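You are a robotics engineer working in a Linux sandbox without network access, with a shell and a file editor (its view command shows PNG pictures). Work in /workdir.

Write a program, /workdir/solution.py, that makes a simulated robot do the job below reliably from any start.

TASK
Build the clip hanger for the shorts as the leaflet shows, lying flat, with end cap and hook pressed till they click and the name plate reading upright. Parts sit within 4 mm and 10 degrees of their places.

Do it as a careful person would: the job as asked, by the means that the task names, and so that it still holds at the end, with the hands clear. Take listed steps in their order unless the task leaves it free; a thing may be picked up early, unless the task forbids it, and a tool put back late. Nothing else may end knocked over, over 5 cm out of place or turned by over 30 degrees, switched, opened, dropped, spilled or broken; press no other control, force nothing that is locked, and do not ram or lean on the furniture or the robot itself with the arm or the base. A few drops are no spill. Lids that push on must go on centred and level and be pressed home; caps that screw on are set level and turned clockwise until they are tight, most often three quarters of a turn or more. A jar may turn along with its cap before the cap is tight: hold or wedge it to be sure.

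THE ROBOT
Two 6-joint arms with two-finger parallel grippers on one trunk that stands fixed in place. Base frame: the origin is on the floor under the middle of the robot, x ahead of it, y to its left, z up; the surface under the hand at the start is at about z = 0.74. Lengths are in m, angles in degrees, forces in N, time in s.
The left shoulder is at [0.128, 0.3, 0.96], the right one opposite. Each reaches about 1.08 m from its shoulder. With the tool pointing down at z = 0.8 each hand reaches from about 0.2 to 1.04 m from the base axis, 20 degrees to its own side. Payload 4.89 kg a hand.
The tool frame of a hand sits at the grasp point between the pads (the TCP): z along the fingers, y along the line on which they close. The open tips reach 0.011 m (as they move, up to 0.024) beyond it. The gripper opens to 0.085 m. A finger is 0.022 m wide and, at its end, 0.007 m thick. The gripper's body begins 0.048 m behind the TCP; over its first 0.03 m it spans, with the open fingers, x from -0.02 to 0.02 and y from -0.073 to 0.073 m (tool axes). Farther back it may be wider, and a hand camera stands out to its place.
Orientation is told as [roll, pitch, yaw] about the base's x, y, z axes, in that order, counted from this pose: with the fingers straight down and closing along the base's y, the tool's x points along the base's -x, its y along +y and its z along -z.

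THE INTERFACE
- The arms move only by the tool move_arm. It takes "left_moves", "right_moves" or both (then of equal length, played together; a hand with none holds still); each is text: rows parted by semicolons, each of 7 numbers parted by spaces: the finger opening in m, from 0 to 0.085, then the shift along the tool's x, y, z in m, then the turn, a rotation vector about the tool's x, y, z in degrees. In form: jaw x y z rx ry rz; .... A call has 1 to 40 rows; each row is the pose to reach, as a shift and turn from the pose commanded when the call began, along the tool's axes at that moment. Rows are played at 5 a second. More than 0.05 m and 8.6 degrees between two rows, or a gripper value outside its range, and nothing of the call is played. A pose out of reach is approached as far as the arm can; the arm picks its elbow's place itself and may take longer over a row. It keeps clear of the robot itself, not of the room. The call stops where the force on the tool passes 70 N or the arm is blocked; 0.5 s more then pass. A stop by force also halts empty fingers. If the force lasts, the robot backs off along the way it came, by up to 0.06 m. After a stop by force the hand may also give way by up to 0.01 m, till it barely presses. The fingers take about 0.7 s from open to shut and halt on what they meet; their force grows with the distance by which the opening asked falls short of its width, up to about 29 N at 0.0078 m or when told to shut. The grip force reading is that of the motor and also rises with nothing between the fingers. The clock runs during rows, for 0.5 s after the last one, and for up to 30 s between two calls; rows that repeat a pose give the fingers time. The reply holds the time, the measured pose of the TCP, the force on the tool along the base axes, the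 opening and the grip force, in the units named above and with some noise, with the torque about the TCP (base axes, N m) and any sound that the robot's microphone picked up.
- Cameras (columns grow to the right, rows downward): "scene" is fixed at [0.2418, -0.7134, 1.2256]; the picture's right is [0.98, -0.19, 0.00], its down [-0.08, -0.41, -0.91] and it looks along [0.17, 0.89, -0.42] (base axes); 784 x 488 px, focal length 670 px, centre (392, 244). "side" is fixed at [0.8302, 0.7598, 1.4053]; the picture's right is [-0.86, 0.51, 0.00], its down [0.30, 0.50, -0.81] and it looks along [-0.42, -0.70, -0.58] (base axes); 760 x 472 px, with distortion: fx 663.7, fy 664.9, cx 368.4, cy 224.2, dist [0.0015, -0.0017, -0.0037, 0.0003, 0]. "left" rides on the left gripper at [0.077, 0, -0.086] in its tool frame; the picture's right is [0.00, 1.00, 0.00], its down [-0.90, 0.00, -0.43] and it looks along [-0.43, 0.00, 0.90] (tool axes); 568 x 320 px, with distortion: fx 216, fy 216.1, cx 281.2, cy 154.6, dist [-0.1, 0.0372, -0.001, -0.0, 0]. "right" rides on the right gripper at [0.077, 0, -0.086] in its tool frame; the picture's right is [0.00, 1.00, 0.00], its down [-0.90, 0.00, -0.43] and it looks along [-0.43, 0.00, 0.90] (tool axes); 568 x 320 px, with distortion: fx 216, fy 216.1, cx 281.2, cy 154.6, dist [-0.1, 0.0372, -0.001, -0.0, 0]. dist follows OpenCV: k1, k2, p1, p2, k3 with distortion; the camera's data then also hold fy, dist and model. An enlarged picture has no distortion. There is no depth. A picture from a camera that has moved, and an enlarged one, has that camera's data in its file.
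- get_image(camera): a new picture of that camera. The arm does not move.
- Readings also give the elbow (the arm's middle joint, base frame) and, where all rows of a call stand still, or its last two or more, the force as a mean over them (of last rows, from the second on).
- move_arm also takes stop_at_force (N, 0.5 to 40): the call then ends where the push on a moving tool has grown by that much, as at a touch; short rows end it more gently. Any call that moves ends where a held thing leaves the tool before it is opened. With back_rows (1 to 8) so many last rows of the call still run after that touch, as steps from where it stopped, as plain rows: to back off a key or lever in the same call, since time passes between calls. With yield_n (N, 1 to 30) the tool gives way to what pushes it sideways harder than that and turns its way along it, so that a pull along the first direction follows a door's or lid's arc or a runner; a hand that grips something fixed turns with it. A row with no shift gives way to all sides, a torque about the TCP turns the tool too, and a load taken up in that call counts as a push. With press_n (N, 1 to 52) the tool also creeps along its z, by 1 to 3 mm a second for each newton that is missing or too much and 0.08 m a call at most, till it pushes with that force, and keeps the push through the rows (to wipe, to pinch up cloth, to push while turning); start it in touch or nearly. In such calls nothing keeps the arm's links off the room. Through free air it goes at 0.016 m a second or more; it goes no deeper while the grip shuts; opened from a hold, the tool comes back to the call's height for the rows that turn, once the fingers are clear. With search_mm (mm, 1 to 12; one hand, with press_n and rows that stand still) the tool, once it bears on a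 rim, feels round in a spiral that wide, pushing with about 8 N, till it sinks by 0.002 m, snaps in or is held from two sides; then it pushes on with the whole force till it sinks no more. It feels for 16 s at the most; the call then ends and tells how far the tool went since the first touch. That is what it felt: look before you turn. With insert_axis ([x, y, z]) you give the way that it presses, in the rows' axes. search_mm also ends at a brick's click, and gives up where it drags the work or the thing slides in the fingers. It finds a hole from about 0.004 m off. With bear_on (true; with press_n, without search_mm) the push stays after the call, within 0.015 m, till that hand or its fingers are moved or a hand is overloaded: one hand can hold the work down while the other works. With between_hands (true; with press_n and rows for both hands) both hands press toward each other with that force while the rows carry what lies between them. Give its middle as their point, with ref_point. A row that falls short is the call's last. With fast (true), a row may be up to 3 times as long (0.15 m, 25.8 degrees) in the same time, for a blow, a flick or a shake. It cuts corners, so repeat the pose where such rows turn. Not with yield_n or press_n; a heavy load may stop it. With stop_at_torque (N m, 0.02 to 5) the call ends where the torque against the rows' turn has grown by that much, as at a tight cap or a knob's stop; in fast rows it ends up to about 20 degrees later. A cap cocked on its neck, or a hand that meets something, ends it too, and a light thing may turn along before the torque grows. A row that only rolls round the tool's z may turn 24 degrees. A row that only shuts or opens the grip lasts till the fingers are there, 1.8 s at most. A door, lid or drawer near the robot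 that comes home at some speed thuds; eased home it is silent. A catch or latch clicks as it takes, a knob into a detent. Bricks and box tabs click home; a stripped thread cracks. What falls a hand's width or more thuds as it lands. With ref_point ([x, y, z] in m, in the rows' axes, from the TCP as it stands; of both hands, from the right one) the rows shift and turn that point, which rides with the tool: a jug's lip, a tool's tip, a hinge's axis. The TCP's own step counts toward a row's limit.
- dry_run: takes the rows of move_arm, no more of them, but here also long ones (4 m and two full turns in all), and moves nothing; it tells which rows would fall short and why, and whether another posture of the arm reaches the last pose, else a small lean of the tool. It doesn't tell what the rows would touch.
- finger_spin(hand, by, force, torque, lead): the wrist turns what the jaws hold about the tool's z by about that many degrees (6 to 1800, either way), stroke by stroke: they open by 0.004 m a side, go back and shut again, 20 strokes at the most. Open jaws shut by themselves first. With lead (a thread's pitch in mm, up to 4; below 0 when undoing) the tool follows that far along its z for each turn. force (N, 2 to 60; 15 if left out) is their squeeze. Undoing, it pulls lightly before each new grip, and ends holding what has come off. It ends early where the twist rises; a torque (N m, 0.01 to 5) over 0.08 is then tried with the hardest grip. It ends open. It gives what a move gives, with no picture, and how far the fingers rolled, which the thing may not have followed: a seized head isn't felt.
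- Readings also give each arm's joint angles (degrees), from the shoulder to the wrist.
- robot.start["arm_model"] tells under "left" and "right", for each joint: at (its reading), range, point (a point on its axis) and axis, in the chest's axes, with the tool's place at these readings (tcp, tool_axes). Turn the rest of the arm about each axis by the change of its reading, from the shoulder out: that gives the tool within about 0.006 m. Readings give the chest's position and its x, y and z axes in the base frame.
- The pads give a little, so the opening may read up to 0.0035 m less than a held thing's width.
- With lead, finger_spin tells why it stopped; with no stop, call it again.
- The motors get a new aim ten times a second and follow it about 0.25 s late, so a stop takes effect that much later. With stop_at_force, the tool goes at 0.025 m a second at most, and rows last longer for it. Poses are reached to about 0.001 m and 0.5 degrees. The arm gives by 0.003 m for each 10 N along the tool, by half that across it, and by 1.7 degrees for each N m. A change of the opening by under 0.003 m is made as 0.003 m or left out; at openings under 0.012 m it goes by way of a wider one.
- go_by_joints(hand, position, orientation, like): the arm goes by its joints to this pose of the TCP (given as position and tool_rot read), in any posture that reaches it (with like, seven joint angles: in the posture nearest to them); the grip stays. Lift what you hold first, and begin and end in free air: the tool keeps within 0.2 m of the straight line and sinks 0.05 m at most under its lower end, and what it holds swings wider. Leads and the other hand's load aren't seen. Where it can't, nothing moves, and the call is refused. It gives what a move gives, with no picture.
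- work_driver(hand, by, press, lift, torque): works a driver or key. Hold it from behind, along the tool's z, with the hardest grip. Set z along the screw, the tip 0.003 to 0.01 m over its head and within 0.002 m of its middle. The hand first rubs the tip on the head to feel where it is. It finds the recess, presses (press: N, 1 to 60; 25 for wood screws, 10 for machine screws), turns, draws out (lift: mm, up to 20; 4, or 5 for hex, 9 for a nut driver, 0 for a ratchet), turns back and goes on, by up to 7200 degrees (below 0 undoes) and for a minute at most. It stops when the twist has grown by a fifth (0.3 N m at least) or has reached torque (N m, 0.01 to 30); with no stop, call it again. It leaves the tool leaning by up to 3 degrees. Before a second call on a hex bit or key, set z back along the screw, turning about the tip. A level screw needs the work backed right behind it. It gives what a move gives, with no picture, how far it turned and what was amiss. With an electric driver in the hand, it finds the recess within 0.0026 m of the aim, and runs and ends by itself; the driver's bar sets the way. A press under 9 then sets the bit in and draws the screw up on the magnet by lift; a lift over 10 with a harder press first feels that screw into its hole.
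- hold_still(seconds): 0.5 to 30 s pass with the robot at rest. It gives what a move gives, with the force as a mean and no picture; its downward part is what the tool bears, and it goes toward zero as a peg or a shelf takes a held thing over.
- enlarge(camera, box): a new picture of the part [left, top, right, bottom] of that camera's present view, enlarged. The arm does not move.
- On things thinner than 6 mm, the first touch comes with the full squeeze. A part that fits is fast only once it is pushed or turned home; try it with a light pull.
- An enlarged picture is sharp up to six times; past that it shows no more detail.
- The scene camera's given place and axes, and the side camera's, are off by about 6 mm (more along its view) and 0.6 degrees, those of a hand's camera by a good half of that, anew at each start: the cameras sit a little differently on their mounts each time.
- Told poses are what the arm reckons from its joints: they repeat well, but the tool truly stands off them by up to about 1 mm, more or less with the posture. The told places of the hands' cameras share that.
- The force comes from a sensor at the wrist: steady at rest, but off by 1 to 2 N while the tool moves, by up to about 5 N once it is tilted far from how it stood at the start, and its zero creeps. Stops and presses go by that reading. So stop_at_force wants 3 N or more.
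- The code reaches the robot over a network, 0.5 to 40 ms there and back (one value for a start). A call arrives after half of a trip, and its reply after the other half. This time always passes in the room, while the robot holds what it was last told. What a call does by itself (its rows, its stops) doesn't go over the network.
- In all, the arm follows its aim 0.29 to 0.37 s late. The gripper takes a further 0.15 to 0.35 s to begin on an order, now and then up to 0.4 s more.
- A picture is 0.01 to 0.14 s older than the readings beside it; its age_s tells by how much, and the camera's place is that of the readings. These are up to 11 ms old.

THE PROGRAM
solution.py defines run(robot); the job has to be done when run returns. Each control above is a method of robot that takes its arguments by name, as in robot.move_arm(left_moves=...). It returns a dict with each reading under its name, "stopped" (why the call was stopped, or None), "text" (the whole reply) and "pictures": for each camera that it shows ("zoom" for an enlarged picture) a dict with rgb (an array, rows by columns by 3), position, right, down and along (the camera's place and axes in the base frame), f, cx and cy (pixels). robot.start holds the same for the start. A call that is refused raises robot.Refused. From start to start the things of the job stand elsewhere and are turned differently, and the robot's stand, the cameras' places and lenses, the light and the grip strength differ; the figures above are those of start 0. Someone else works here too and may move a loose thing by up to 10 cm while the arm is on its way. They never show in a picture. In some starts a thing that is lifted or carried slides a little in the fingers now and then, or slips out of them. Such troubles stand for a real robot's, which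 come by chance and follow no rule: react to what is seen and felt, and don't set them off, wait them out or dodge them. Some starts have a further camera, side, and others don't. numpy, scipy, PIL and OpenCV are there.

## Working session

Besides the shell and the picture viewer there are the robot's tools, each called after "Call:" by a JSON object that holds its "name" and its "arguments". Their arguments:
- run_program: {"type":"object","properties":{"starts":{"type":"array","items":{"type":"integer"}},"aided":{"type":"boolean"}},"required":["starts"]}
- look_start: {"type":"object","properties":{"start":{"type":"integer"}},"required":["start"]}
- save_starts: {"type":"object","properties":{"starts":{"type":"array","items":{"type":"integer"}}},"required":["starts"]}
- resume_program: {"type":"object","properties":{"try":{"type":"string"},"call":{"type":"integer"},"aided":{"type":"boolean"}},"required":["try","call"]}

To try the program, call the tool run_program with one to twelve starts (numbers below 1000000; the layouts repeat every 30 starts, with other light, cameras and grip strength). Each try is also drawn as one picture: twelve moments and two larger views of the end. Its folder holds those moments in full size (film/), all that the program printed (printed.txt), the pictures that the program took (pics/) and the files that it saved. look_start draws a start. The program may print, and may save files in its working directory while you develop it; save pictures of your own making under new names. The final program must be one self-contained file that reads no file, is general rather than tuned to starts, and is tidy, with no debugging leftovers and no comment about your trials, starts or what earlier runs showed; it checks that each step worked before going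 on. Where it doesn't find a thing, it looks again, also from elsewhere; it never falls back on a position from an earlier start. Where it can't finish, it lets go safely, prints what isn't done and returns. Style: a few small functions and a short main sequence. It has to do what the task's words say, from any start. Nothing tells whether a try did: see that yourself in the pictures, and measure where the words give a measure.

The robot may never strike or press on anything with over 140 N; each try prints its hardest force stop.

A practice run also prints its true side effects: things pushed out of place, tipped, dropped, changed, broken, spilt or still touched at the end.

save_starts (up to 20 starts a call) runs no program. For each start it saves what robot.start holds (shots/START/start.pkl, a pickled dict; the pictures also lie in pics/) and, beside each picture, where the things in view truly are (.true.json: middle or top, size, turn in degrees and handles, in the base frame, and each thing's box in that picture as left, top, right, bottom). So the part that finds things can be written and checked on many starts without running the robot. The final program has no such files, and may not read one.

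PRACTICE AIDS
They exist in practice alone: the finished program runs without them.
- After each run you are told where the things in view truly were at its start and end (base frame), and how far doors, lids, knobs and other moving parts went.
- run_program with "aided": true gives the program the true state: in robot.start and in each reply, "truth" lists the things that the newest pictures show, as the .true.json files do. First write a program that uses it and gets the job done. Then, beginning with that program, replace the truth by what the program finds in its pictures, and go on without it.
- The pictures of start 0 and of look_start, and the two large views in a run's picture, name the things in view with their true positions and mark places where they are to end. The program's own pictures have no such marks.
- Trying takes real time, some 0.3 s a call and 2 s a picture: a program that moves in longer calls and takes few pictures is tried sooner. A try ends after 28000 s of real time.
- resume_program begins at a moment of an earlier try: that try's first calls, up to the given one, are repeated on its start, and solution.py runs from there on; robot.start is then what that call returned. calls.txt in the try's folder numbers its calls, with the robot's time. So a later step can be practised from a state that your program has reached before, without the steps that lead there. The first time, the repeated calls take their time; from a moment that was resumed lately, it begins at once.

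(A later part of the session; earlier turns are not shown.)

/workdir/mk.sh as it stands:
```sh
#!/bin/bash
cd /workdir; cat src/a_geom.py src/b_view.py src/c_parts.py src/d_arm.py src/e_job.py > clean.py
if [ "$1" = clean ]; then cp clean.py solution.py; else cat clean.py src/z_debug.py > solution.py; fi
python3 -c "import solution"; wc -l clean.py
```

```bash
cd /workdir; cat src/c_parts.py src/d_arm.py
```

```text
# ---------------------------------------------------------------- parts

@dataclass(eq=False)
class Part:
    """A part of the hanger. Its origin lies at half its height, on the axis of its hole or pin."""
    name: str
    colour: str
    outline: np.ndarray
    top: float                  # height over the origin at which the outline is seen
    rise: float                 # height of the origin over the mat before it is built in
    seat: np.ndarray            # pose in the frame's axes when the hanger is built
    zone: np.ndarray = None     # what has to be free to fit it, in the frame's axes
    grip: np.ndarray = None     # pose of the fingertips in the part's axes
    width: float = 16           # opening of the fingers then
    period: float = 360         # turn after which it is the same
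    marks: tuple = ()           # what tells its ends apart: where it is light (#), or where it is at all (o)
    place: np.ndarray = None    # pose at which it was last seen
    tipped: bool = False        # whether it then lay on a wrong side
    seated: bool = False

    def footprint(self):
        return at(self.place, lifted(self.outline))

    def overlap(self, outlines):
        """How deep it reaches into any of these outlines, seen from above."""
        return -room(outlines, at(self.place, rim(self.outline)[0])).min()

    def span(self, grip):
        """The opening of the fingers that grip it at this pose in its axes: across it, or end to end."""
        return self.width if abs(grip[1, 1]) > 0.5 else np.ptp(self.outline[:, 0])

    def turns(self, step):
        """The turns to try when looking for it, so fine that its ends move by `step` each time."""
        period = 180 if self.marks else self.period
        return np.linspace(0, period, 4 * int(np.radians(period) * abs(self.outline).max() / step / 4 + 1), endpoint=False)


def make_parts():
    """The parts in the leaflet's order."""
    frame = mirrored((8, -30), (-16.5, -135), (-50, -135), (-50, -153), (-10, -153), (-3, -151), (1, -146), (50, -30))
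    hook = wire(1.9, (-55.3, 0), (5.5, 0), (16.6, -13.7), (27.7, -20.2), (40.6, -20.2), (50.1, -12.1),
                (53.3, 0), (50.1, 12.1), (40.6, 20.2), (27.3, 20.2))
    rod = mirrored((-170.3, -4), (-166.5, -5), (-152.5, -5), (-152.5, -2.1), (164.5, -2.1), (168, -1.3))
    cap = mirrored((-9.5, -7.8), (4.5, -7.8), (9.5, -3.8))
    text = ("      ###  #   #  ###  ####  ##### ###      ",
            "     ## ## #   # ## ## #  ##   #  ## ##     ",
            "     ##    #   # #   # #  ##   #  ##        ",
            "      #### ##### #   # ####    #   ####     ",
            "     #   # #   # ## ## #  #    #  #   #     ",
            "      ###  #   #  ###  #  ##   #   ###      ")
    label = (" " * 44,) * 4 + text + (" " * 44,) * 5
    return [Part("frame", "wood", frame, 7.7, 8, pose()),
            Part("sleeve", "black", box(-111, 111, -8, 8), 7.7, 8, pose(-40, yaw=90),
                 box(-70, -10, -135, 135), pose(z=-5), period=180),
            *[Part(f"{side} clip", "grey", box(-29, 29, -10.8, 10.8), 8, 8, pose(-50, y),
                   box(-85, -20, y - 32, y + 32), pose(-17, 0, -5), 22, marks=(" ####",))
              for side, y in (("right", -123), ("left", 123))],
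            Part("rod", "metal", rod, 1.1, 13, pose(-40, -3.5, yaw=90),
                 box(-68, -12, -520, 170), pose(-47, 0, -5.5), 6, marks=("o" + " " * 17, "o" * 18, "o" + " " * 17)),
            Part("end cap", "black", cap, 0, 6.8, pose(-40, 162.5, yaw=90),
                 box(-68, -12, -205, 205), pose(4, 0, -4.8), 15.5, marks=("ooooo ", *["oooooo"] * 3, "ooooo ")),
            Part("cube", "red", box(-8, 8, -8, 8), 7.7, 8, pose(59.5),
                 box(50, 80, -30, 30), pose(4.5, 0, -5), period=180),
            Part("hook", "metal", hook, 0.9, 10, pose(90),
                 box(-30, 190, -40, 40), pose(-7.8, 0, -4.5, pitch=4), 5),
            Part("name plate", "blue", box(-22, 22, -7.5, 7.5), 5.7, 6, pose(21, z=9, yaw=-90),
                 box(10, 32, -25, 25), pose(), 15, marks=label)]


def stencil(outline, yaw, step):
    """Weights that average over an outline, and weights that average over a border round it."""
    half = int((np.linalg.norm(outline, axis=1).max() + 8) / step)
    corners = at(pose(yaw=yaw), lifted(outline))[:, 1::-1] / step + half
    fine = cv2.fillPoly(np.zeros((6 * half + 3,) * 2, np.uint8), [np.round(3 * corners + 1).astype(np.int32)], 255)
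    inside = cv2.resize(fine, (2 * half + 1,) * 2, interpolation=cv2.INTER_AREA).astype(np.float32)
    gap = cv2.distanceTransform((inside < 64).astype(np.uint8), cv2.DIST_L2, 3) * step
    border = ((gap > 2.5) & (gap < 7)).astype(np.float32)
    return inside / inside.sum(), border / border.sum()


def apart(others, points, gap):
    """Which points lie clear of these parts, leaving aside the frame, since things lie on it."""
    return room([other.footprint() for other in others if other.colour != "wood"], points) > gap


def match(views, part, middle, half, step, turns, others):
    """Score and pose of a part's best match in a level field round a pose, leaving out the other parts."""
    field = raster(middle @ pose(z=part.top), *half, step)
    colours = mosaic(views, field)
    free = apart(others, field, step)
    fit = likeness(colours, part.colour) * free
    clean = 1 - np.maximum(fit, likeness(colours, "grey") * free) - np.isnan(colours[..., 0])
    found = []
    for yaw in turns:
        scores = sum(cv2.filter2D(image, -1, weights, borderType=cv2.BORDER_CONSTANT)
                     for image, weights in zip((fit, 1.5 * clean), stencil(part.outline, yaw, step))) - 1.5
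        found.append((scores.max(), yaw, np.unravel_index(scores.argmax(), scores.shape)))
    score, yaw, cell = max(found)
    return score, right_way(views, part, middle @ pose(*at(inverse(middle), field[cell])[:2], yaw=yaw), others)[0]


def right_way(views, part, place, others):
    """The pose or its reverse, whichever the part's marks agree with, and how well they do."""
    if not part.marks:
        return place, 1
    half = part.outline.max(axis=0)
    field = raster(place @ pose(z=part.top), *half + 1, 0.25)
    colours = mosaic(views, field)
    image = likeness(colours, part.colour) * apart(others, field, 2) if "o" in part.marks[0] else np.nan_to_num(colours)[..., 1]
    marks = np.float32([[sign != " " for sign in row] for row in part.marks[::-1]]).T
    marks = cv2.GaussianBlur(cv2.resize(marks, np.int32(8 * half[::-1]), interpolation=cv2.INTER_NEAREST), (0, 0), 1.5)
    ahead, reverse = (cv2.matchTemplate(image, way, cv2.TM_CCOEFF_NORMED).max() for way in (marks, marks[::-1, ::-1]))
    return (place, ahead) if ahead > reverse else (place @ pose(yaw=180), reverse)


def hole_axis(view, place):
    """Which axis of the cube its hole runs along: the face at that end is the most uneven."""
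    faces = place @ pose(8, pitch=90), place @ pose(0, 8, yaw=90, pitch=90), place @ pose(z=8)
    light = [np.log(view.sample(raster(face, 3, 4.5, 0.25)).sum(axis=-1) + 1) for face in faces]
    return np.argmax([abs(np.diff(gaussian_filter(face, 3), 2)).mean() for face in light])


def edges(view, part, place, reach):
    """Points of a part's outline, where the picture shows its edge beside them, and which way is out."""
    points, normals = rim(part.outline, part.top)
    world, out = at(place, points), normals @ place[:3, :3].T
    sight = (view.eye - world) / (view.eye - world)[:, 2:]
    offsets = np.arange(-reach - 1.5, reach + 1.6, 0.1)
    colours = view.sample(world[:, None] + out[:, None] * offsets[:, None])
    seen = ~np.isnan(colours).any(axis=(1, 2)) & ((sight * out).sum(axis=1) * part.top < 0.5)
    colours = gaussian_filter1d(np.nan_to_num(colours), 1, axis=0)
    blur = max(2.5, 7 * (view.eye[2] - place[2, 3]) / view.focal)
    change = np.linalg.norm(gaussian_filter1d(colours, blur, axis=1, order=1) @ CONTRAST, axis=-1)
    inside = likeness(gaussian_filter1d(colours, blur, axis=1), part.colour)
    score = change[:, 15:-15] * inside[:, 5:-25] * (1.3 - inside[:, 25:-5])
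    found = offsets[15:-15][score.argmax(axis=1)]
    found[score.max(axis=1) < 0.2] = np.nan
    return points[seen], (world + out * found[:, None])[seen], out[seen]


def refine(views, part, place, level=True):
    """Fits a part's outline to the edges in the views. Gives the pose and the share of the outline that fits."""
    spread = np.array([20, 20, 0.001, 20, 0.001, 0.001] if level else [20, 20, 10, 20, 5, np.ptp(part.outline[:, 1]) / 15])
    for reach in (3, 2, 1.5, 1):
        seen = [(view.eye, *edges(view, part, place, reach)) for view in views]

        def misfit(change, scale):
            offs = []
            for eye, points, found, out in seen:
                world = at(place @ pose(*change * spread), points)
                level_with = eye + (world - eye) * (found[:, 2:] - eye[2]) / (world[:, 2:] - eye[2])
                offs.append(np.nan_to_num(((found - level_with) * out).sum(axis=1), nan=reach))
            return np.append(scale * np.arctan(np.concatenate(offs) / scale), 3 * change)

        change = least_squares(misfit, np.zeros(6), args=(reach / 3,)).x
        offs = misfit(change, 10)[:-6]
        place = place @ pose(*change * spread)
    return place, np.sum(abs(offs) < 0.6) / max(len(offs), 20)


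# ---------------------------------------------------------------- arms

class Arm:
    """One arm. Its pose is that of the fingertips' middle; unturned, it closes along y, camera toward the robot."""

    def __init__(self, robot, name):
        self.robot, self.name, self.side = robot, name, 1 if name == "left" else -1
        self.reply, self.jaw = robot.start, OPEN
        self.held, self.origin = 0, None        # the width of its load, and the pose at which it took it
        self.pose = self.measured()
        self.lens = robot.start["pictures"][name]
        self.camera = inverse(self.pose) @ View(self.lens).told
        self.shoulder = 1000 * np.add(robot.start["arm_model"][name]["point"][0], robot.start["chest position"])
        self.mount, self.mat = np.eye(4), pose(550, 0, TABLE + MAT[2])

    def read(self, what):
        return np.array(self.reply[f"{self.name}_{what}"], float)

    def measured(self):
        return pose(*1000 * self.read("position"), *self.read("tool_rot")[::-1]) @ pose(z=-TIP)

    def opening(self):
        return 1000 * float(self.read("width"))

    def wrist(self, place):
        """How far the last joint stands from the middle of its range at this pose."""
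        x, y, _ = place[:3, 3] - self.shoulder
        return wrap(numbers(place)[3] - np.degrees(np.arctan2(y, x) + self.side * np.arcsin(min(1, 134 / np.hypot(x, y)))))

    def path(self, goal, step):
        """Poses along the straight way to a pose, turning the way round that the wrist can."""
        start, way = numbers(self.pose), numbers(goal) - numbers(self.pose)
        turn = self.wrist(goal) - self.wrist(self.pose)
        way[3] = turn + wrap(way[3] - turn)
        count = int(np.ceil(max(np.linalg.norm(way[:3]) / step, np.linalg.norm(way[3:]) / 7, 1)))
        return [pose(*start + way * k / count) for k in range(1, count + 1)]

    def rows(self, path):
        tool, rows = pose(z=TIP, pitch=180), []
        for place in path:
            change = inverse(self.pose @ tool) @ place @ tool
            values = [self.jaw / 1000, *change[:3, 3] / 1000, *Rotation.from_matrix(change[:3, :3]).as_rotvec(degrees=True)]
            rows.append(" ".join(f"{value:.5f}" for value in values))
        return {f"{self.name}_moves": ";".join(rows)}

    def can(self, goal):
        return "fall short" not in self.robot.dry_run(**self.rows(self.path(goal, 40)[::-4][::-1]))["text"]

    def move(self, goal, jaw=None, step=40, rest=1, loaded=False, **options):
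        """Goes straight to a pose. Tells why the call was stopped, if it was."""
        self.jaw = self.jaw if jaw is None else jaw
        path = self.path(goal, min(step, 20) if self.held else step) + [goal] * rest
        while path:
            now, path = path[:40], path[40:]
            self.reply = self.robot.move_arm(**self.rows(now), **options)
            self.follow(now[-1], loaded or path)
            if self.opening() < self.held - 2.5:
                self.held = 0
                raise Trouble(f"the {self.name} hand lost its load")
            if self.reply["stopped"]:
                return self.reply["stopped"]
        return None

    def follow(self, commanded, strained):
        """Keeps track of the commanded pose, from which the next rows count, by blending the readings in."""
        error = numbers(inverse(commanded) @ self.measured())
        trust = 1 if self.reply["stopped"] else 0 if strained else 1 if np.linalg.norm(error) > 2 else 0.3
        self.pose = commanded @ pose(*trust * error)

    def reach(self, goal, slack=8, **options):
        """A move through free air, which has to arrive."""
        stopped = self.move(goal, **options)
        if stopped or np.linalg.norm((self.pose - goal)[:3, 3]) > slack:
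            raise Trouble(f"the {self.name} hand did not get where it should: {stopped or 'out of reach'}")

    def above(self, place, height=CARRY):
        """A pose, raised where it is lower than this over the mat."""
        return pose(z=max(0, self.mat[2, 3] + height - place[2, 3])) @ place

    def rise(self):
        if self.above(self.pose)[2, 3] > self.pose[2, 3] + 2:
            self.reach(self.above(self.pose), step=15, rest=0)

    def travel(self, goal, **options):
        """Rises clear of all on the mat, and goes to a pose or as near over it as stays clear."""
        self.rise()
        self.reach(self.above(goal), **options)

    def lower(self, goal, **options):
        """Goes to a pose on the mat from above, feeling for anything in the way."""
        self.travel(goal, **options)
        self.reach(goal, slack=3, step=5, stop_at_force=5)

    def grasp(self, hand, width):
        """Grips something of about this width at a pose, or as near over it as the fingertips get."""
        self.travel(hand, jaw=width + (10 if width > 10 else 16))
        touched = self.move(hand, step=5, stop_at_force=5)
        self.move(self.pose if touched else hand, jaw=0, rest=3)
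        if not 0.55 * width < self.opening() < 1.2 * width + 2:
            self.release()
            raise Trouble(f"the {self.name} hand missed its grip")
        self.held = self.opening()

    def release(self):
        self.held = 0
        self.move(self.pose, jaw=min(OPEN, self.opening() + 10), rest=2)
        self.rise()

    def put_down(self, hand):
        """Lowers the load to about this pose of the hand, till it bears on something, and lets go."""
        self.move(pose(z=-0.5) @ hand, step=3, stop_at_force=4)
        self.release()

    def withdraw(self):
        """Puts any load back where it came from, and takes the hand off the work."""
        if self.held:
            with suppress(Trouble):
                self.lower(pose(z=8) @ self.origin)
                self.put_down(self.origin)
        if self.held:
            self.release()
        self.stand_by()

    def stand_by(self):
        home = pose(420, self.side * 500, 1000)
        if np.linalg.norm(self.pose - home) > 5:
            self.travel(home, jaw=OPEN)

    def picture(self, points):
        """An enlarged picture of these points. The camera's place is reckoned from the hand's, so the two agree."""
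        size = np.array(self.lens["rgb"].shape[1::-1])
        lens = np.array([[self.lens["f"], 0, self.lens["cx"]], [0, self.lens["f"], self.lens["cy"]], [0, 0, 1]])
        rays = at(inverse(self.pose @ self.camera @ self.mount), points)
        pixels = cv2.projectPoints(rays, np.zeros(3), np.zeros(3), lens, np.array(self.lens.get("dist", np.zeros(5))))[0][:, 0]
        corners = [*np.clip(pixels.min(axis=0), 0, size - 40), *np.clip(pixels.max(axis=0), 40, size)]
        zoom = self.robot.enlarge(camera=self.name, box=[int(c) for c in corners])["pictures"]["zoom"]
        return View({**zoom, "position": (self.measured() @ self.camera)[:3, 3] / 1000}, self.mount)

    def look(self, spot, half, eye):
        """A picture of a field round a pose, from a point in that pose's axes, or higher where the leaflet is near."""
        near_leaflet = max(0, at(inverse(self.mat) @ spot, eye)[0] - 0.7 * MAT[0])
        eye = np.add(eye, [0, 0, max(0, 1.5 * near_leaflet + 150 - eye[2])])
        hand = spot @ pose(pitch=11 + np.degrees(np.arctan2(eye[0], eye[2])))
        hand[:3, 3] += at(spot, eye) - (hand @ self.camera)[:3, 3]
        self.rise()
        if self.move(self.above(hand), jaw=OPEN, rest=2):
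            raise Trouble(f"the {self.name} hand was stopped on its way to look")
        return self.picture(at(spot, lifted(box(-half[0], half[0], -half[1], half[1]))))

    def find_mat(self):
        """Finds the mat roughly, from high above."""
        points = raster(self.mat, 400, 600, 4)
        for x in (420, 500, 340):
            self.reach(pose(x, 0, 1080), rest=2)
            green = likeness(self.picture(points[::100, ::150].reshape(-1, 3)).sample(points), "mat") > 0.5
            x, y, z = points[cv2.morphologyEx(np.uint8(green), cv2.MORPH_OPEN, np.ones((3, 3))) > 0].T
            if len(x) > MAT[0] * MAT[1] / 10:
                return pose(x.max() - MAT[0], (y.min() + y.max()) / 2, z[0])
        raise Trouble("the mat is not in sight")

    def calibrate(self, mat):
        """Finds how the camera sits on the hand, and the mat's height, from views of the mat's grid."""
        self.mat = mat
        for shift in (0, -40, 40):
            views = [self.look(mat @ pose(x + shift, self.side * y, yaw=self.side * yaw), (0.38 * eye[2], 0.8 * eye[2]), eye)
                     for x, y, yaw, eye in ((0, 220, 0, (-50, 0, 260)), (80, 200, 0, (20, 0, 170)), (90, -20, 0, (-85, 0, 160)),
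                                            (70, 120, 30, (-30, 0, 160)), (70, 120, -50, (-30, 0, 160)), (70, 120, -120, (-30, 0, 160)))]
            mount, plane, error = fit_mount(views, mat)
            if error < 0.4:
                self.mount, self.mat = mount, plane
                return
        raise Trouble(f"the {self.name} camera could not be set by the mat's grid")
```

```bash
cd /workdir; cat src/e_job.py
```

```text
# ---------------------------------------------------------------- the work place

class Bench:
    """The two arms, and what they know of the parts."""

    def __init__(self, robot):
        self.arms = self.left, self.right = Arm(robot, "left"), Arm(robot, "right")
        self.troubles = Trouble, robot.Refused
        self.parts = make_parts()
        self.frame = self.parts[0]
        self.frame.seated = True
        self.rests = []         # outlines of the blocks under the rod and the hook
        self.threaded = False   # whether the rod was let go of in the frame

    def named(self, name):
        return next(part for part in self.parts if part.name == name)

    def loose(self):
        return [part for part in self.parts if not part.seated]

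    def others(self, part):
        return [other for other in self.parts if other is not part and other.place is not None]

    def obstacles(self, part):
        return [other.footprint() for other in self.others(part)] + self.rests * (part.colour != "metal")

    def seat(self, part):
        return self.frame.place @ part.seat

    def zone(self, part):
        return at(self.frame.place, lifted(part.zone))

    def settle(self, part, place):
        """Notes where a part is; what is built in goes with the frame."""
        part.place = place
        for other in self.parts[1:] if part is self.frame else ():
            if other.seated:
                other.place = self.seat(other)

    def alone(self, arm):
        """Gives an arm the whole mat to itself."""
        (self.left if arm is self.right else self.right).stand_by()
        return arm

    def nearest(self, part):
        """Both arms, that on the part's side first."""
        return self.arms if part.place[1, 3] > self.right.mat[1, 3] + 80 else self.arms[::-1]

    def clear(self):
        """Takes both hands off the work, an empty one first."""
        for arm in sorted(self.arms, key=lambda arm: arm.held):
            with suppress(*self.troubles):
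                arm.withdraw()


def survey(bench, shift):
    """Looks over the whole mat for the frame and all that is not built in."""
    views = [bench.alone(arm).look(arm.mat @ pose(x + shift, arm.side * 190 - shift), (135, 280), (-60, 0, 330))
             for arm in bench.arms for x in (-115, 115)]
    last = {part: part.place for part in bench.loose() if part.place is not None}
    for part in last:
        part.place = None
    for part in [bench.frame, *sorted(bench.loose(), key=lambda part: -np.ptp(part.outline))]:
        field = bench.right.mat @ pose(-10, 0, part.rise)
        score, place = match(views, part, field, (270, 460), 2, part.turns(4), bench.others(part))
        if part in last and np.linalg.norm((place - last[part])[:2, 3]) > np.ptp(part.outline):     # moved, or a likeness?
            there = match(views, part, last[part], abs(part.outline).max(axis=0) + 12, 2, [0], bench.others(part))
            place = there[1] if there[0] > max(score - 0.2, 0.5) else place
        bench.settle(part, place)
    right, left = bench.named("right clip"), bench.named("left clip")
    if not right.seated and not left.seated and right.place[1, 3] > left.place[1, 3]:
        right.place, left.place = left.place, right.place
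    if not bench.rests:
        bench.rests = [at(bench.named(name).place, lifted(box(x - 8, x + 8, -half, half)))
                       for name, x, half in (("rod", 90, 14), ("rod", -100, 14), ("hook", -45, 13), ("hook", 31, 33))]


def find(bench, arm, part):
    """Measures a part from close by. Wire, which may lie on its rests or off them, is seen from two sides."""
    on_top = room(bench.obstacles(part), part.place[:3, 3]) < 0
    rise = part.seat[2, 3] + bench.frame.rise if part.seated else part.rise + 2 * bench.frame.rise * on_top
    spot = pose(*part.place[:2, 3], arm.mat[2, 3] + rise)
    half = abs(part.footprint() - spot[:3, 3]).max(axis=0)[:2] + 22
    height = max(150, half[0] / 0.38, half[1] / 1.05)
    sides = (0.3, -0.3) if part.colour == "metal" else (0,)
    views = [bench.alone(arm).look(spot, half, height * (part.place[:3, 1] * side + [0, 0, 1])) for side in sides]
    large = np.ptp(part.outline) > 100
    turns = numbers(part.place)[3] + np.arange(-10, 10.1, 1) if large else part.turns(1.5)
    score, place = match(views, part, spot, half, 1 if large else 0.5, turns, bench.others(part))
    place, share = refine(views, part, place)
    if part.colour == "metal":
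        leaning, better = refine(views, part, place, level=False)
        if abs(at(leaning, lifted(part.outline))[:, 2] - spot[2, 3]).max() > 2.5:
            place, share = leaning, better
    place, agreement = right_way(views, part, place, bench.others(part))
    part.tipped = agreement < 0.35 if part.name == "name plate" else "clip" in part.name and max(score, share) < 0.75
    plain = score > 0.25 and share > 0.5 and not part.tipped
    askew = score > 0.35 and not part.seated and np.linalg.norm((place - spot)[:3, 3]) < 15
    if not plain and not askew:
        raise Trouble(f"the {part.name} is not where it was")
    if part.name == "cube":
        place = max((place @ pose(yaw=yaw) for yaw in (0, 90, 180, 270)),
                    key=lambda turned: room(bench.obstacles(part), at(turned, [(20, 8, 0), (8, 20, 0)])).min())
        sideways = spot @ pose(yaw=90 * arm.side)
        axis = hole_axis(arm.look(sideways, half, at(inverse(sideways) @ place, [70, 70, 150])), place)
        place, part.tipped = place @ pose(yaw=90 * axis), axis == 2
    bench.settle(part, place)


def check(bench, arm, part, slack):
    """Makes sure by a picture that a part lies in its seat, above all in line with the rod; else it counts as loose."""
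    part.place, part.seated = bench.seat(part), True
    try:
        find(bench, arm, part)
        x, y, _, yaw = (numbers(inverse(bench.frame.place) @ part.place) - numbers(part.seat))[:4]
        swing = abs(np.radians(wrap(yaw, part.period))) * abs(part.outline).max()
        if np.hypot(x, y / 2) + swing > slack or part.tipped:
            raise Trouble(f"the {part.name} is off its place")
    except bench.troubles:
        part.seated = False
        raise


def shortfall(bench):
    """How far the rod is short of home, by how far its wire reaches from the frame's hole; OUTSIDE if it isn't in it."""
    view = bench.right.look(bench.frame.place @ pose(-40, -250), (25, 250), (0, 0, 230))
    metal = likeness(view.sample(raster(bench.frame.place @ pose(-40, -328, yaw=-90), 175, 12, 1)), "metal")
    reach = np.argmax(np.cumsum(metal[:, 10:15].max(axis=1) - metal[:, [0, -1]].min(axis=1) - 0.5))
    return reach - 21 if 10 < reach < OUTSIDE + 10 else OUTSIDE


# ---------------------------------------------------------------- handling

def best_grip(bench, arm, part, grips, goal):
    """Of these grips and their reverses, the one in reach that leaves fingers and wrist most room, and how much."""
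    grips = [grip @ pose(yaw=flip) for grip in grips for flip in (0, 180)]
    fingers = [[(x, side * (part.span(grip) / 2 + y), 0) for x in range(-PAD, PAD + 1, 2) for y in (4, 9, 14) for side in (-1, 1)]
               for grip in grips]
    gaps = room(bench.obstacles(part), np.array([at(part.place @ grip, points) for grip, points in zip(grips, fingers)]))
    spare = np.array([170 - max(abs(arm.wrist(place @ grip)) for place in (part.place, goal)) for grip in grips])
    merits = np.minimum(gaps.min(axis=1), spare / 10).clip(max=3)
    for n in np.argsort(-merits, kind="stable"):
        if spare[n] > 0 and arm.can(part.place @ grips[n]):
            return grips[n], merits[n]
    return None, 0


def take(arm, part, grip):
    """Grips a part where it was last seen. Gives the hand's pose in the part's axes."""
    arm.grasp(part.place @ grip, part.span(grip))
    arm.origin = arm.pose
    x, _, z = at(inverse(part.place @ grip), arm.measured()[:3, 3])
    return grip @ pose(x, 0, z)


def fetch(bench, arm, part):
    """Takes a part as it has to be held for its seat, first laying it elsewhere where that can't be done."""
    for _ in range(5):
        find(bench, arm, part)
        grip, merit = best_grip(bench, arm, part, [part.grip], bench.seat(part))
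        leaning = part.colour != "metal" and part.overlap(bench.obstacles(part)) > 3
        if merit > 0 and not part.tipped and not leaning:
            return take(arm, part, grip)
        lay_aside(bench, part)
    raise Trouble(f"the {part.name} does not lie as it has to be taken")


def free_spot(bench, part):
    """The nearest pose on the mat at which a part and the fingers round it are in reach and in the way of nothing."""
    spots = raster(bench.right.mat, MAT[0] - 50, MAT[1] - 40, 10).reshape(-1, 3)
    half = abs(part.outline).max(axis=0) + [5, 20]
    cramped = [box(0, 270, -190, 300) * [1, arm.side] + arm.shoulder[:2] for arm in bench.arms]
    taken = bench.obstacles(part) + [bench.zone(other) for other in bench.loose()] + cramped
    gaps = room(taken, spots[:, None] + raster(pose(yaw=90), *half, 5).reshape(-1, 3)).min(axis=1)
    return spots[np.argmax(50 * np.minimum(gaps, 15) - np.linalg.norm(spots - part.place[:3, 3], axis=1))][:2]


def lay_aside(bench, part):
    """Lays a part on a free spot with an arm that can take it, and rolls it over on the way if it has tipped."""
    size = abs(part.outline).max()
    along = sorted(np.linspace(-1, 1, 15) * min(size, 105), key=lambda x: abs(x - part.grip[0, 3]))
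    grips = [pose(x, y, 3 - part.rise) for x in along for y in (0, -3, 3)
             if cv2.pointPolygonTest(np.float32(part.outline), (x, 0), True) > -1]
    grips += [nudge @ pose(z=3 - part.rise, yaw=90) for nudge in pattern(y=5, yaw=12) if size < 30]
    for arm in bench.nearest(part):
        find(bench, arm, part)
        way = 1 if part.place[1, 0] > 0 else -1
        spot = pose(*free_spot(bench, part), arm.mat[2, 3] + part.rise, 90 * way)
        grip, _ = best_grip(bench, arm, part, [pose(z=2, yaw=90, pitch=35 * way)] * bool(part.tipped) + grips, spot)
        if grip is not None:
            hand = spot @ take(arm, part, grip) @ pose(pitch=-2 * numbers(grip)[4])
            for place in (arm.pose, hand):
                arm.reach(pose(z=CARRY) @ place)
            arm.put_down(hand)
            return bench.settle(part, spot)
    raise Trouble(f"neither hand can take the {part.name}")


def make_room(bench, part):
    """Lays aside the loose parts that are in the way of fitting this one."""
    for other in bench.loose():
        if other is not part and other.overlap([bench.zone(part)]) > 0:
            lay_aside(bench, other)


def pattern(**steps):
    """Nudges that try no change of pose, then steps either way in two of its numbers."""
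    counts = sorted(((a, b) for a in range(-2, 3) for b in range(-2, 3) if a * a + b * b <= 5), key=np.linalg.norm)
    return [pose(**{name: step * n for (name, step), n in zip(steps.items(), count)}) for count in counts]


def feel_in(arm, start, goal, nudges):
    """Moves the load from one pose of the hand to another; where it meets an edge, backs off and tries beside it."""
    way = (goal - start)[:3, 3] / np.linalg.norm((goal - start)[:3, 3])
    for nudge in nudges:
        short = max(0, (goal - arm.pose)[:3, 3] @ way)
        arm.reach(pose(*-short * way) @ goal @ nudge)
        if not arm.move(goal @ nudge, step=5, stop_at_force=5):
            return nudge
        arm.reach(pose(*-3 * way) @ arm.pose)
    arm.reach(start, step=10)
    raise Trouble("the part does not go in")


def press(arm, start, goal):
    """Feels the load onto its hole or pin, and presses it on till it clicks."""
    way = (goal - start)[:3, 3] / np.linalg.norm((goal - start)[:3, 3])
    goal = goal @ feel_in(arm, start, pose(*-5 * way) @ goal, pattern(y=1.5, z=1.5))
    for depth in range(-2, 36, 2):
        stopped = arm.move(pose(*depth * way) @ goal, step=2, loaded=True)
        if "snap" in arm.reply.get("heard", ""):
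            return arm.move(pose(*2 * way) @ goal, step=2, loaded=True)
        if stopped or abs(arm.read("force") @ way) > 32:
            break
    arm.move(start, step=2, loaded=True)
    raise Trouble("the part did not click")


# ---------------------------------------------------------------- the leaflet's steps

def set_in(bench, part):
    """Sets the sleeve, a clip, the cube or the name plate down in its seat; from right beside it, slides it there."""
    arm = bench.nearest(part)[0]
    find(bench, arm, bench.frame)
    hand = bench.seat(part) @ fetch(bench, arm, part)
    if np.linalg.norm(numbers(inverse(arm.pose) @ hand)) < 8:
        arm.move(pose(z=1) @ hand, step=2, stop_at_force=5)
    else:
        arm.travel(pose(z=15) @ hand, rest=2)
        early = 1.5 if part.seat[2, 3] else 7
        hand = hand @ feel_in(arm, arm.pose, pose(z=early) @ hand, pattern(x=0.8, y=0.8))
    arm.put_down(hand)
    check(bench, arm, part, 1.6)


def hold_down(bench):
    """The left fingers press the frame's left end to the mat."""
    bench.left.lower(bench.frame.place @ pose(-20, 144, 11), jaw=0, rest=3)
    bench.left.move(bench.left.pose, press_n=12, bear_on=True, rest=5)


def rod_at(bench, short):
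    """The rod's pose this far short of home, a little high so that its head clears the mat."""
    return bench.seat(bench.named("rod")) @ pose(-short, z=1.2)


def start_rod(bench, rod):
    """Takes the rod by its middle, and feels it in halfway."""
    arm = bench.right
    for part in bench.parts[1:4]:
        check(bench, arm, part, 2.2)
    middle = fetch(bench, arm, rod)
    start = pose(z=-1.2) @ rod_at(bench, OUTSIDE) @ middle
    arm.travel(start)
    hold_down(bench)
    arm.lower(start, rest=2)
    try:
        feel_in(arm, start, rod_at(bench, HALFWAY) @ middle, pattern(yaw=0.5, pitch=0.5))
        arm.release()
    finally:
        bench.threaded = not arm.held


def push_rod(bench, rod, short):
    """Pushes the rod home by its head. If it won't go, draws it out again."""
    arm, head = bench.right, pose(-163.5, 0, -5.5)
    arm.grasp(pose(z=-1.2) @ rod_at(bench, short) @ head, 14)
    try:
        nudge = feel_in(arm, rod_at(bench, max(short, HALFWAY)) @ head, rod_at(bench, 4) @ head, pattern(yaw=0.35, pitch=0.35))
    except Trouble:
        if arm.held:
            arm.release()
            arm.grasp(rod_at(bench, HALFWAY) @ rod.grip, rod.width)
            arm.reach(rod_at(bench, OUTSIDE) @ rod.grip, step=10)
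            bench.threaded = False
        raise
    arm.move(rod_at(bench, -2) @ head @ nudge, step=2, stop_at_force=4)
    arm.release()


def thread(bench, rod):
    """Slides the rod in from the right, or on from where it was left, while the left hand holds the frame down."""
    find(bench, bench.right, bench.frame)
    short = shortfall(bench) if bench.threaded else OUTSIDE
    bench.threaded = short < OUTSIDE
    if bench.threaded:
        hold_down(bench)
    else:
        start_rod(bench, rod)
    push_rod(bench, rod, HALFWAY if short == OUTSIDE else short)
    bench.left.rise()
    if shortfall(bench) > 7:
        raise Trouble("the rod is not home")
    rod.seated = True


def press_cap(bench, cap):
    """Presses the end cap on while the right fingers stand behind the rod's head."""
    arm, helper = bench.left, bench.right
    find(bench, arm, bench.frame)
    grip = fetch(bench, arm, cap)
    start = bench.seat(cap) @ pose(17) @ grip
    arm.travel(start)
    helper.lower(bench.frame.place @ pose(-40, -193, -5.5, 90), jaw=0, rest=3)
    helper.move(bench.frame.place @ pose(-40, -183, -5.5, 90), step=2, stop_at_force=5)
    arm.lower(start, rest=2)
    press(arm, start, bench.seat(cap) @ grip)
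    cap.seated = True
    arm.release()
    helper.reach(helper.pose @ pose(-3))
    helper.rise()


def press_hook(bench, hook):
    """Presses the hook in through the cube while the right fingers back the frame from inside, the hands leaning apart."""
    arm, helper = bench.left, bench.right
    find(bench, arm, bench.frame)
    check(bench, arm, bench.named("cube"), 2.2)
    grip = fetch(bench, arm, hook)
    start = bench.seat(hook) @ pose(37) @ grip
    beside, against = (bench.frame.place @ pose(x, 0, -1.2, pitch=-35) for x in (-6, -1.5))
    arm.travel(start)
    helper.lower(beside, jaw=35)
    helper.move(against, step=2, stop_at_force=5)
    arm.lower(start, rest=2)
    press(arm, start, bench.seat(hook) @ grip)
    hook.seated = True
    arm.release()
    helper.reach(beside)
    helper.rise()


def build(bench):
    """Fits part after part. After trouble it puts back what it holds, looks again and goes on from what it sees."""
    steps = {"rod": thread, "end cap": press_cap, "hook": press_hook}
    failures = Counter()
    while bench.loose() and max(failures.values(), default=0) < 9:
        try:
            survey(bench, 25 * (sum(failures.values()) % 3))
            for part in bench.loose():
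                make_room(bench, part)
                steps.get(part.name, set_in)(bench, part)
        except bench.troubles as trouble:
            print(f"Looking again: {trouble}")
            bench.clear()
            due = bench.loose()[0]
            failures[due] += 1
            if failures[due] % 3 == 0 and not bench.threaded:
                for part in bench.parts[1:]:        # what only lies in the frame may be in the way: set it in anew
                    part.seated = False


def run(robot):
    bench = Bench(robot)
    try:
        mat = bench.alone(bench.right).find_mat()
        for arm in bench.arms:
            bench.alone(arm).calibrate(mat)
        build(bench)
    except bench.troubles as trouble:
        print(f"Stopped: {trouble}")
    bench.clear()
    missing = ", ".join(part.name for part in bench.loose())
    print(f"Not fitted: {missing}" if missing else "The hanger is built.")
```

```bash
cd /workdir; cat src/z_debug.py src/t_drop.py; cat mp.py
```

```text
# ================= debugging aids (not part of the final program)
import pickle, time, traceback
np.set_printoptions(suppress=True, precision=1, linewidth=200)
NAME={'frame':'wooden hanger frame','sleeve':'non-slip sleeve','rod':'hanger rod','right clip':'waistband clip','left clip':'waistband clip','hook':'swivel hook','end cap':'rod end cap','cube':'size cube','name plate':'name plate'}
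LOG={'finds':[],'truth':{}}
VERBOSE=True
import builtins
def print(*a):
    with open('debug.txt','a') as f: builtins.print(*a,file=f)
    if str(a[0]).startswith(('Looking','Stopped','Not fitted','The hanger','Letting','real','Traceback')): builtins.print(*a)
def _note(r):
    if isinstance(r,dict) and r.get('truth'):
        LOG['last']=r['truth']
def _true(part,truth):
    c=[t for t in truth if t['name']==NAME[part.name]]
    if not c: return None
    return min(c,key=lambda t:np.linalg.norm(np.array(t['centre'][:2])*1000-part.place[:2,3]))
def _tstr(t): return 'unseen' if t is None else f"{np.array(t['centre'])*1000} yaw {t['yaw']} tilt {t['tilt']} z {np.array(t['foot_top_z'])*1000}"
_move=Arm.move
def move(self,goal,**k):
    r=_move(self,goal,**k); _note(self.reply); LOG['n']=LOG.get('n',0)+1
    e=numbers(inverse(goal)@self.measured())
    if not k.get('loaded') and 'press_n' not in k and (np.linalg.norm(self.read('force'))>5 or (k.get('rest',1) and np.linalg.norm(e[:3])>2.5 and not r)):
        print(f"   AUDIT t{self.reply['t']:.0f} {self.name} {numbers(goal)} err {e} F {self.read('force')} T {np.array2string(self.read('torque'),precision=2)} {k} {traceback.extract_stack()[-3].name}/{traceback.extract_stack()[-2].name} | {self.reply['text'][:120]!r}")
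    if r or k.get('loaded') or 'heard' in self.reply or 'press_n' in k or (VERBOSE and ('stop_at_force' in k or k.get('jaw')==0)):
        print(f"      t{self.reply['t']:.0f} {self.name} {numbers(goal)} err {np.array2string(e,precision=2)} F {self.read('force')} T {np.array2string(self.read('torque'),precision=2)} w {self.opening():.1f} {self.reply.get('heard','')} {str(r)[:70] if r else ''}")
    return r
Arm.move=move
_pic=Arm.picture
def picture(self,points):
    rb=self.robot
    class R:
        def enlarge(_,**k):
            r=rb.enlarge(**k); _note(r); LOG.setdefault('pics',[]).append((r['pictures']['zoom'],self.mount)); return r
    self.robot=R()
    try: return _pic(self,points)
    finally: self.robot=rb
Arm.picture=picture
_match,_refine=match,refine
def match(*a):
    r=_match(*a); LOG['score']=r[0]
    if a[4]==2: print(f'   survey {a[1].name} {r[0]:.2f} {numbers(r[1])[[0,1,3]]}')
    return r
_rw=right_way
def right_way(*a):
    r=_rw(*a); LOG["agree"]=r[1]; return r
def refine(*a,**k):
    r=_refine(*a,**k); LOG.setdefault('ref',[]).append(r); return r
_find=find
def find(bench,arm,part):
    LOG['ref']=[]; n=len(LOG.get('pics',[])); before=part.place
    try: _find(bench,arm,part)
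    finally:
        t=_true(part,LOG.get('last',[]))
        print(f"  find {part.name} ({arm.name}) pic {n} sc {LOG.get("score",0):.2f} ag {LOG.get("agree",0):.2f}{" TIPPED" if part.tipped else ""}",*[f'{numbers(p)} {s:.2f}' for p,s in LOG['ref']],'| true',_tstr(t), '| seat err', numbers(inverse(bench.frame.place@part.seat)@part.place)[[0,1,3]] if part.seated and part is not bench.frame else '')
        LOG['finds'].append((part.name,arm.name,n,len(LOG.get('pics',[])),before,part.place,arm.mat,t,part.seated,[(o.name,o.place) for o in bench.others(part)]))
_sf=shortfall
def shortfall(bench):
    r=_sf(bench); t=[t for t in LOG.get('last',[]) if t['name']=='hanger rod']
    tr=-(inverse(bench.frame.place@bench.named('rod').seat)@np.append(1000*np.array(t[0]['centre']),1))[0] if t else None
    print(f"  shortfall pic {len(LOG['pics'])-1} {r} true {tr}"); LOG.setdefault('short',[]).append((len(LOG['pics'])-1,bench.frame.place,r,tr)); return r
_cal=Arm.calibrate
def calibrate(self,mat):
    _cal(self,mat); print(self.name,'mount',np.round(numbers(self.mount),2).tolist(),'mat',np.round(numbers(self.mat),2).tolist())
Arm.calibrate=calibrate
def _wrap(name):
    f=globals()[name]
    def g(bench,*a):
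        p=[x for x in a if isinstance(x,Part)]
        print(f"{name} {p[0].name if p else ''} t={bench.right.reply['t']:.0f}/{bench.left.reply['t']:.0f}")
        return f(bench,*a)
    globals()[name]=g
for n in ('set_in','thread','press_cap','press_hook','lay_aside','survey'): _wrap(n)
_run=run
def run(robot):
    t0=time.time()
    try: _run(robot)
    except Exception: print(traceback.format_exc()[-600:]); builtins.print(traceback.format_exc()[-400:])
    print('real',round(time.time()-t0),'moves',LOG.get('n'),'pics',len(LOG.get('pics',[])))
    pickle.dump(LOG,open('log.pkl','wb'))

# ---- practice harness: lets go of parts on the way
P={'rod':0.5,'hook':0.3,'end cap':0.2,'name plate':0.5,'cube':0.3,'right clip':0.8,'left clip':0.8,'sleeve':0.3}
SKIP=[]
SEED=2
DROP={}
_fetch=fetch
def fetch(bench,arm,part):
    r=_fetch(bench,arm,part)
    if part.name in DROP: arm.drop=DROP.pop(part.name); arm.dropname=part.name
    return r
_travel=Arm.travel
def travel(self,goal,**k):
    f=getattr(self,'drop',None)
    if f is not None and self.held:
        self.drop=None; self.rise()
        path=self.path(self.above(goal),5)
        self.reach(path[min(len(path)-1,int(f*len(path)))],rest=0)
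        held=self.held; self.held=0
        print(f'DROP {self.dropname} at {f:.2f} {numbers(self.pose)}'); builtins.print('drop',self.dropname)
        self.move(self.pose,jaw=held+8,rest=3); self.held=held; self.jaw=0
    return _travel(self,goal,**k)
Arm.travel=travel
_run2=run
def run(robot):
    T={t['name']:t for t in robot.start['truth']}
    c=np.round(np.array(T['name plate']['centre'][:2])*1000) if 'name plate' in T else np.array([1,1])
    rng=np.random.default_rng([SEED,*np.abs(c).astype(int)])
    if not any(np.abs(c-s).max()<3 for s in SKIP):
        for n,p in P.items():
            if rng.random()<p: DROP[n]=rng.uniform(0.55,1)
    _run2(robot)
import pickle,sys,numpy as np,cv2
ims=[]
for a in sys.argv[2:]:
    run,idx=a.split(':'); L=pickle.load(open(f'runs/{run}/log.pkl','rb'))
    for i in idx.split(','):
        im=L['pics'][int(i)][0]['rgb']; s=min(568/im.shape[1],400/im.shape[0]); im=cv2.resize(im,None,fx=s,fy=s)
        im=np.pad(im,((0,400-im.shape[0]),(0,568-im.shape[1]),(0,0))); cv2.putText(im,f'{run}:{i}',(5,20),0,0.6,(255,255,0),2); ims.append(im)
while len(ims)%3: ims.append(ims[0]*0)
cv2.imwrite(sys.argv[1],np.vstack([np.hstack(ims[i:i+3]) for i in range(0,len(ims),3)])[...,::-1])
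```

```bash
cd /workdir; ./mk.sh; mkdir -p old/v34; cp src/*.py old/v34/; ls runs | tail -5
```

```text
924 clean.py
033_start134
033_start137
033_start138
033_start139
034_start123
```

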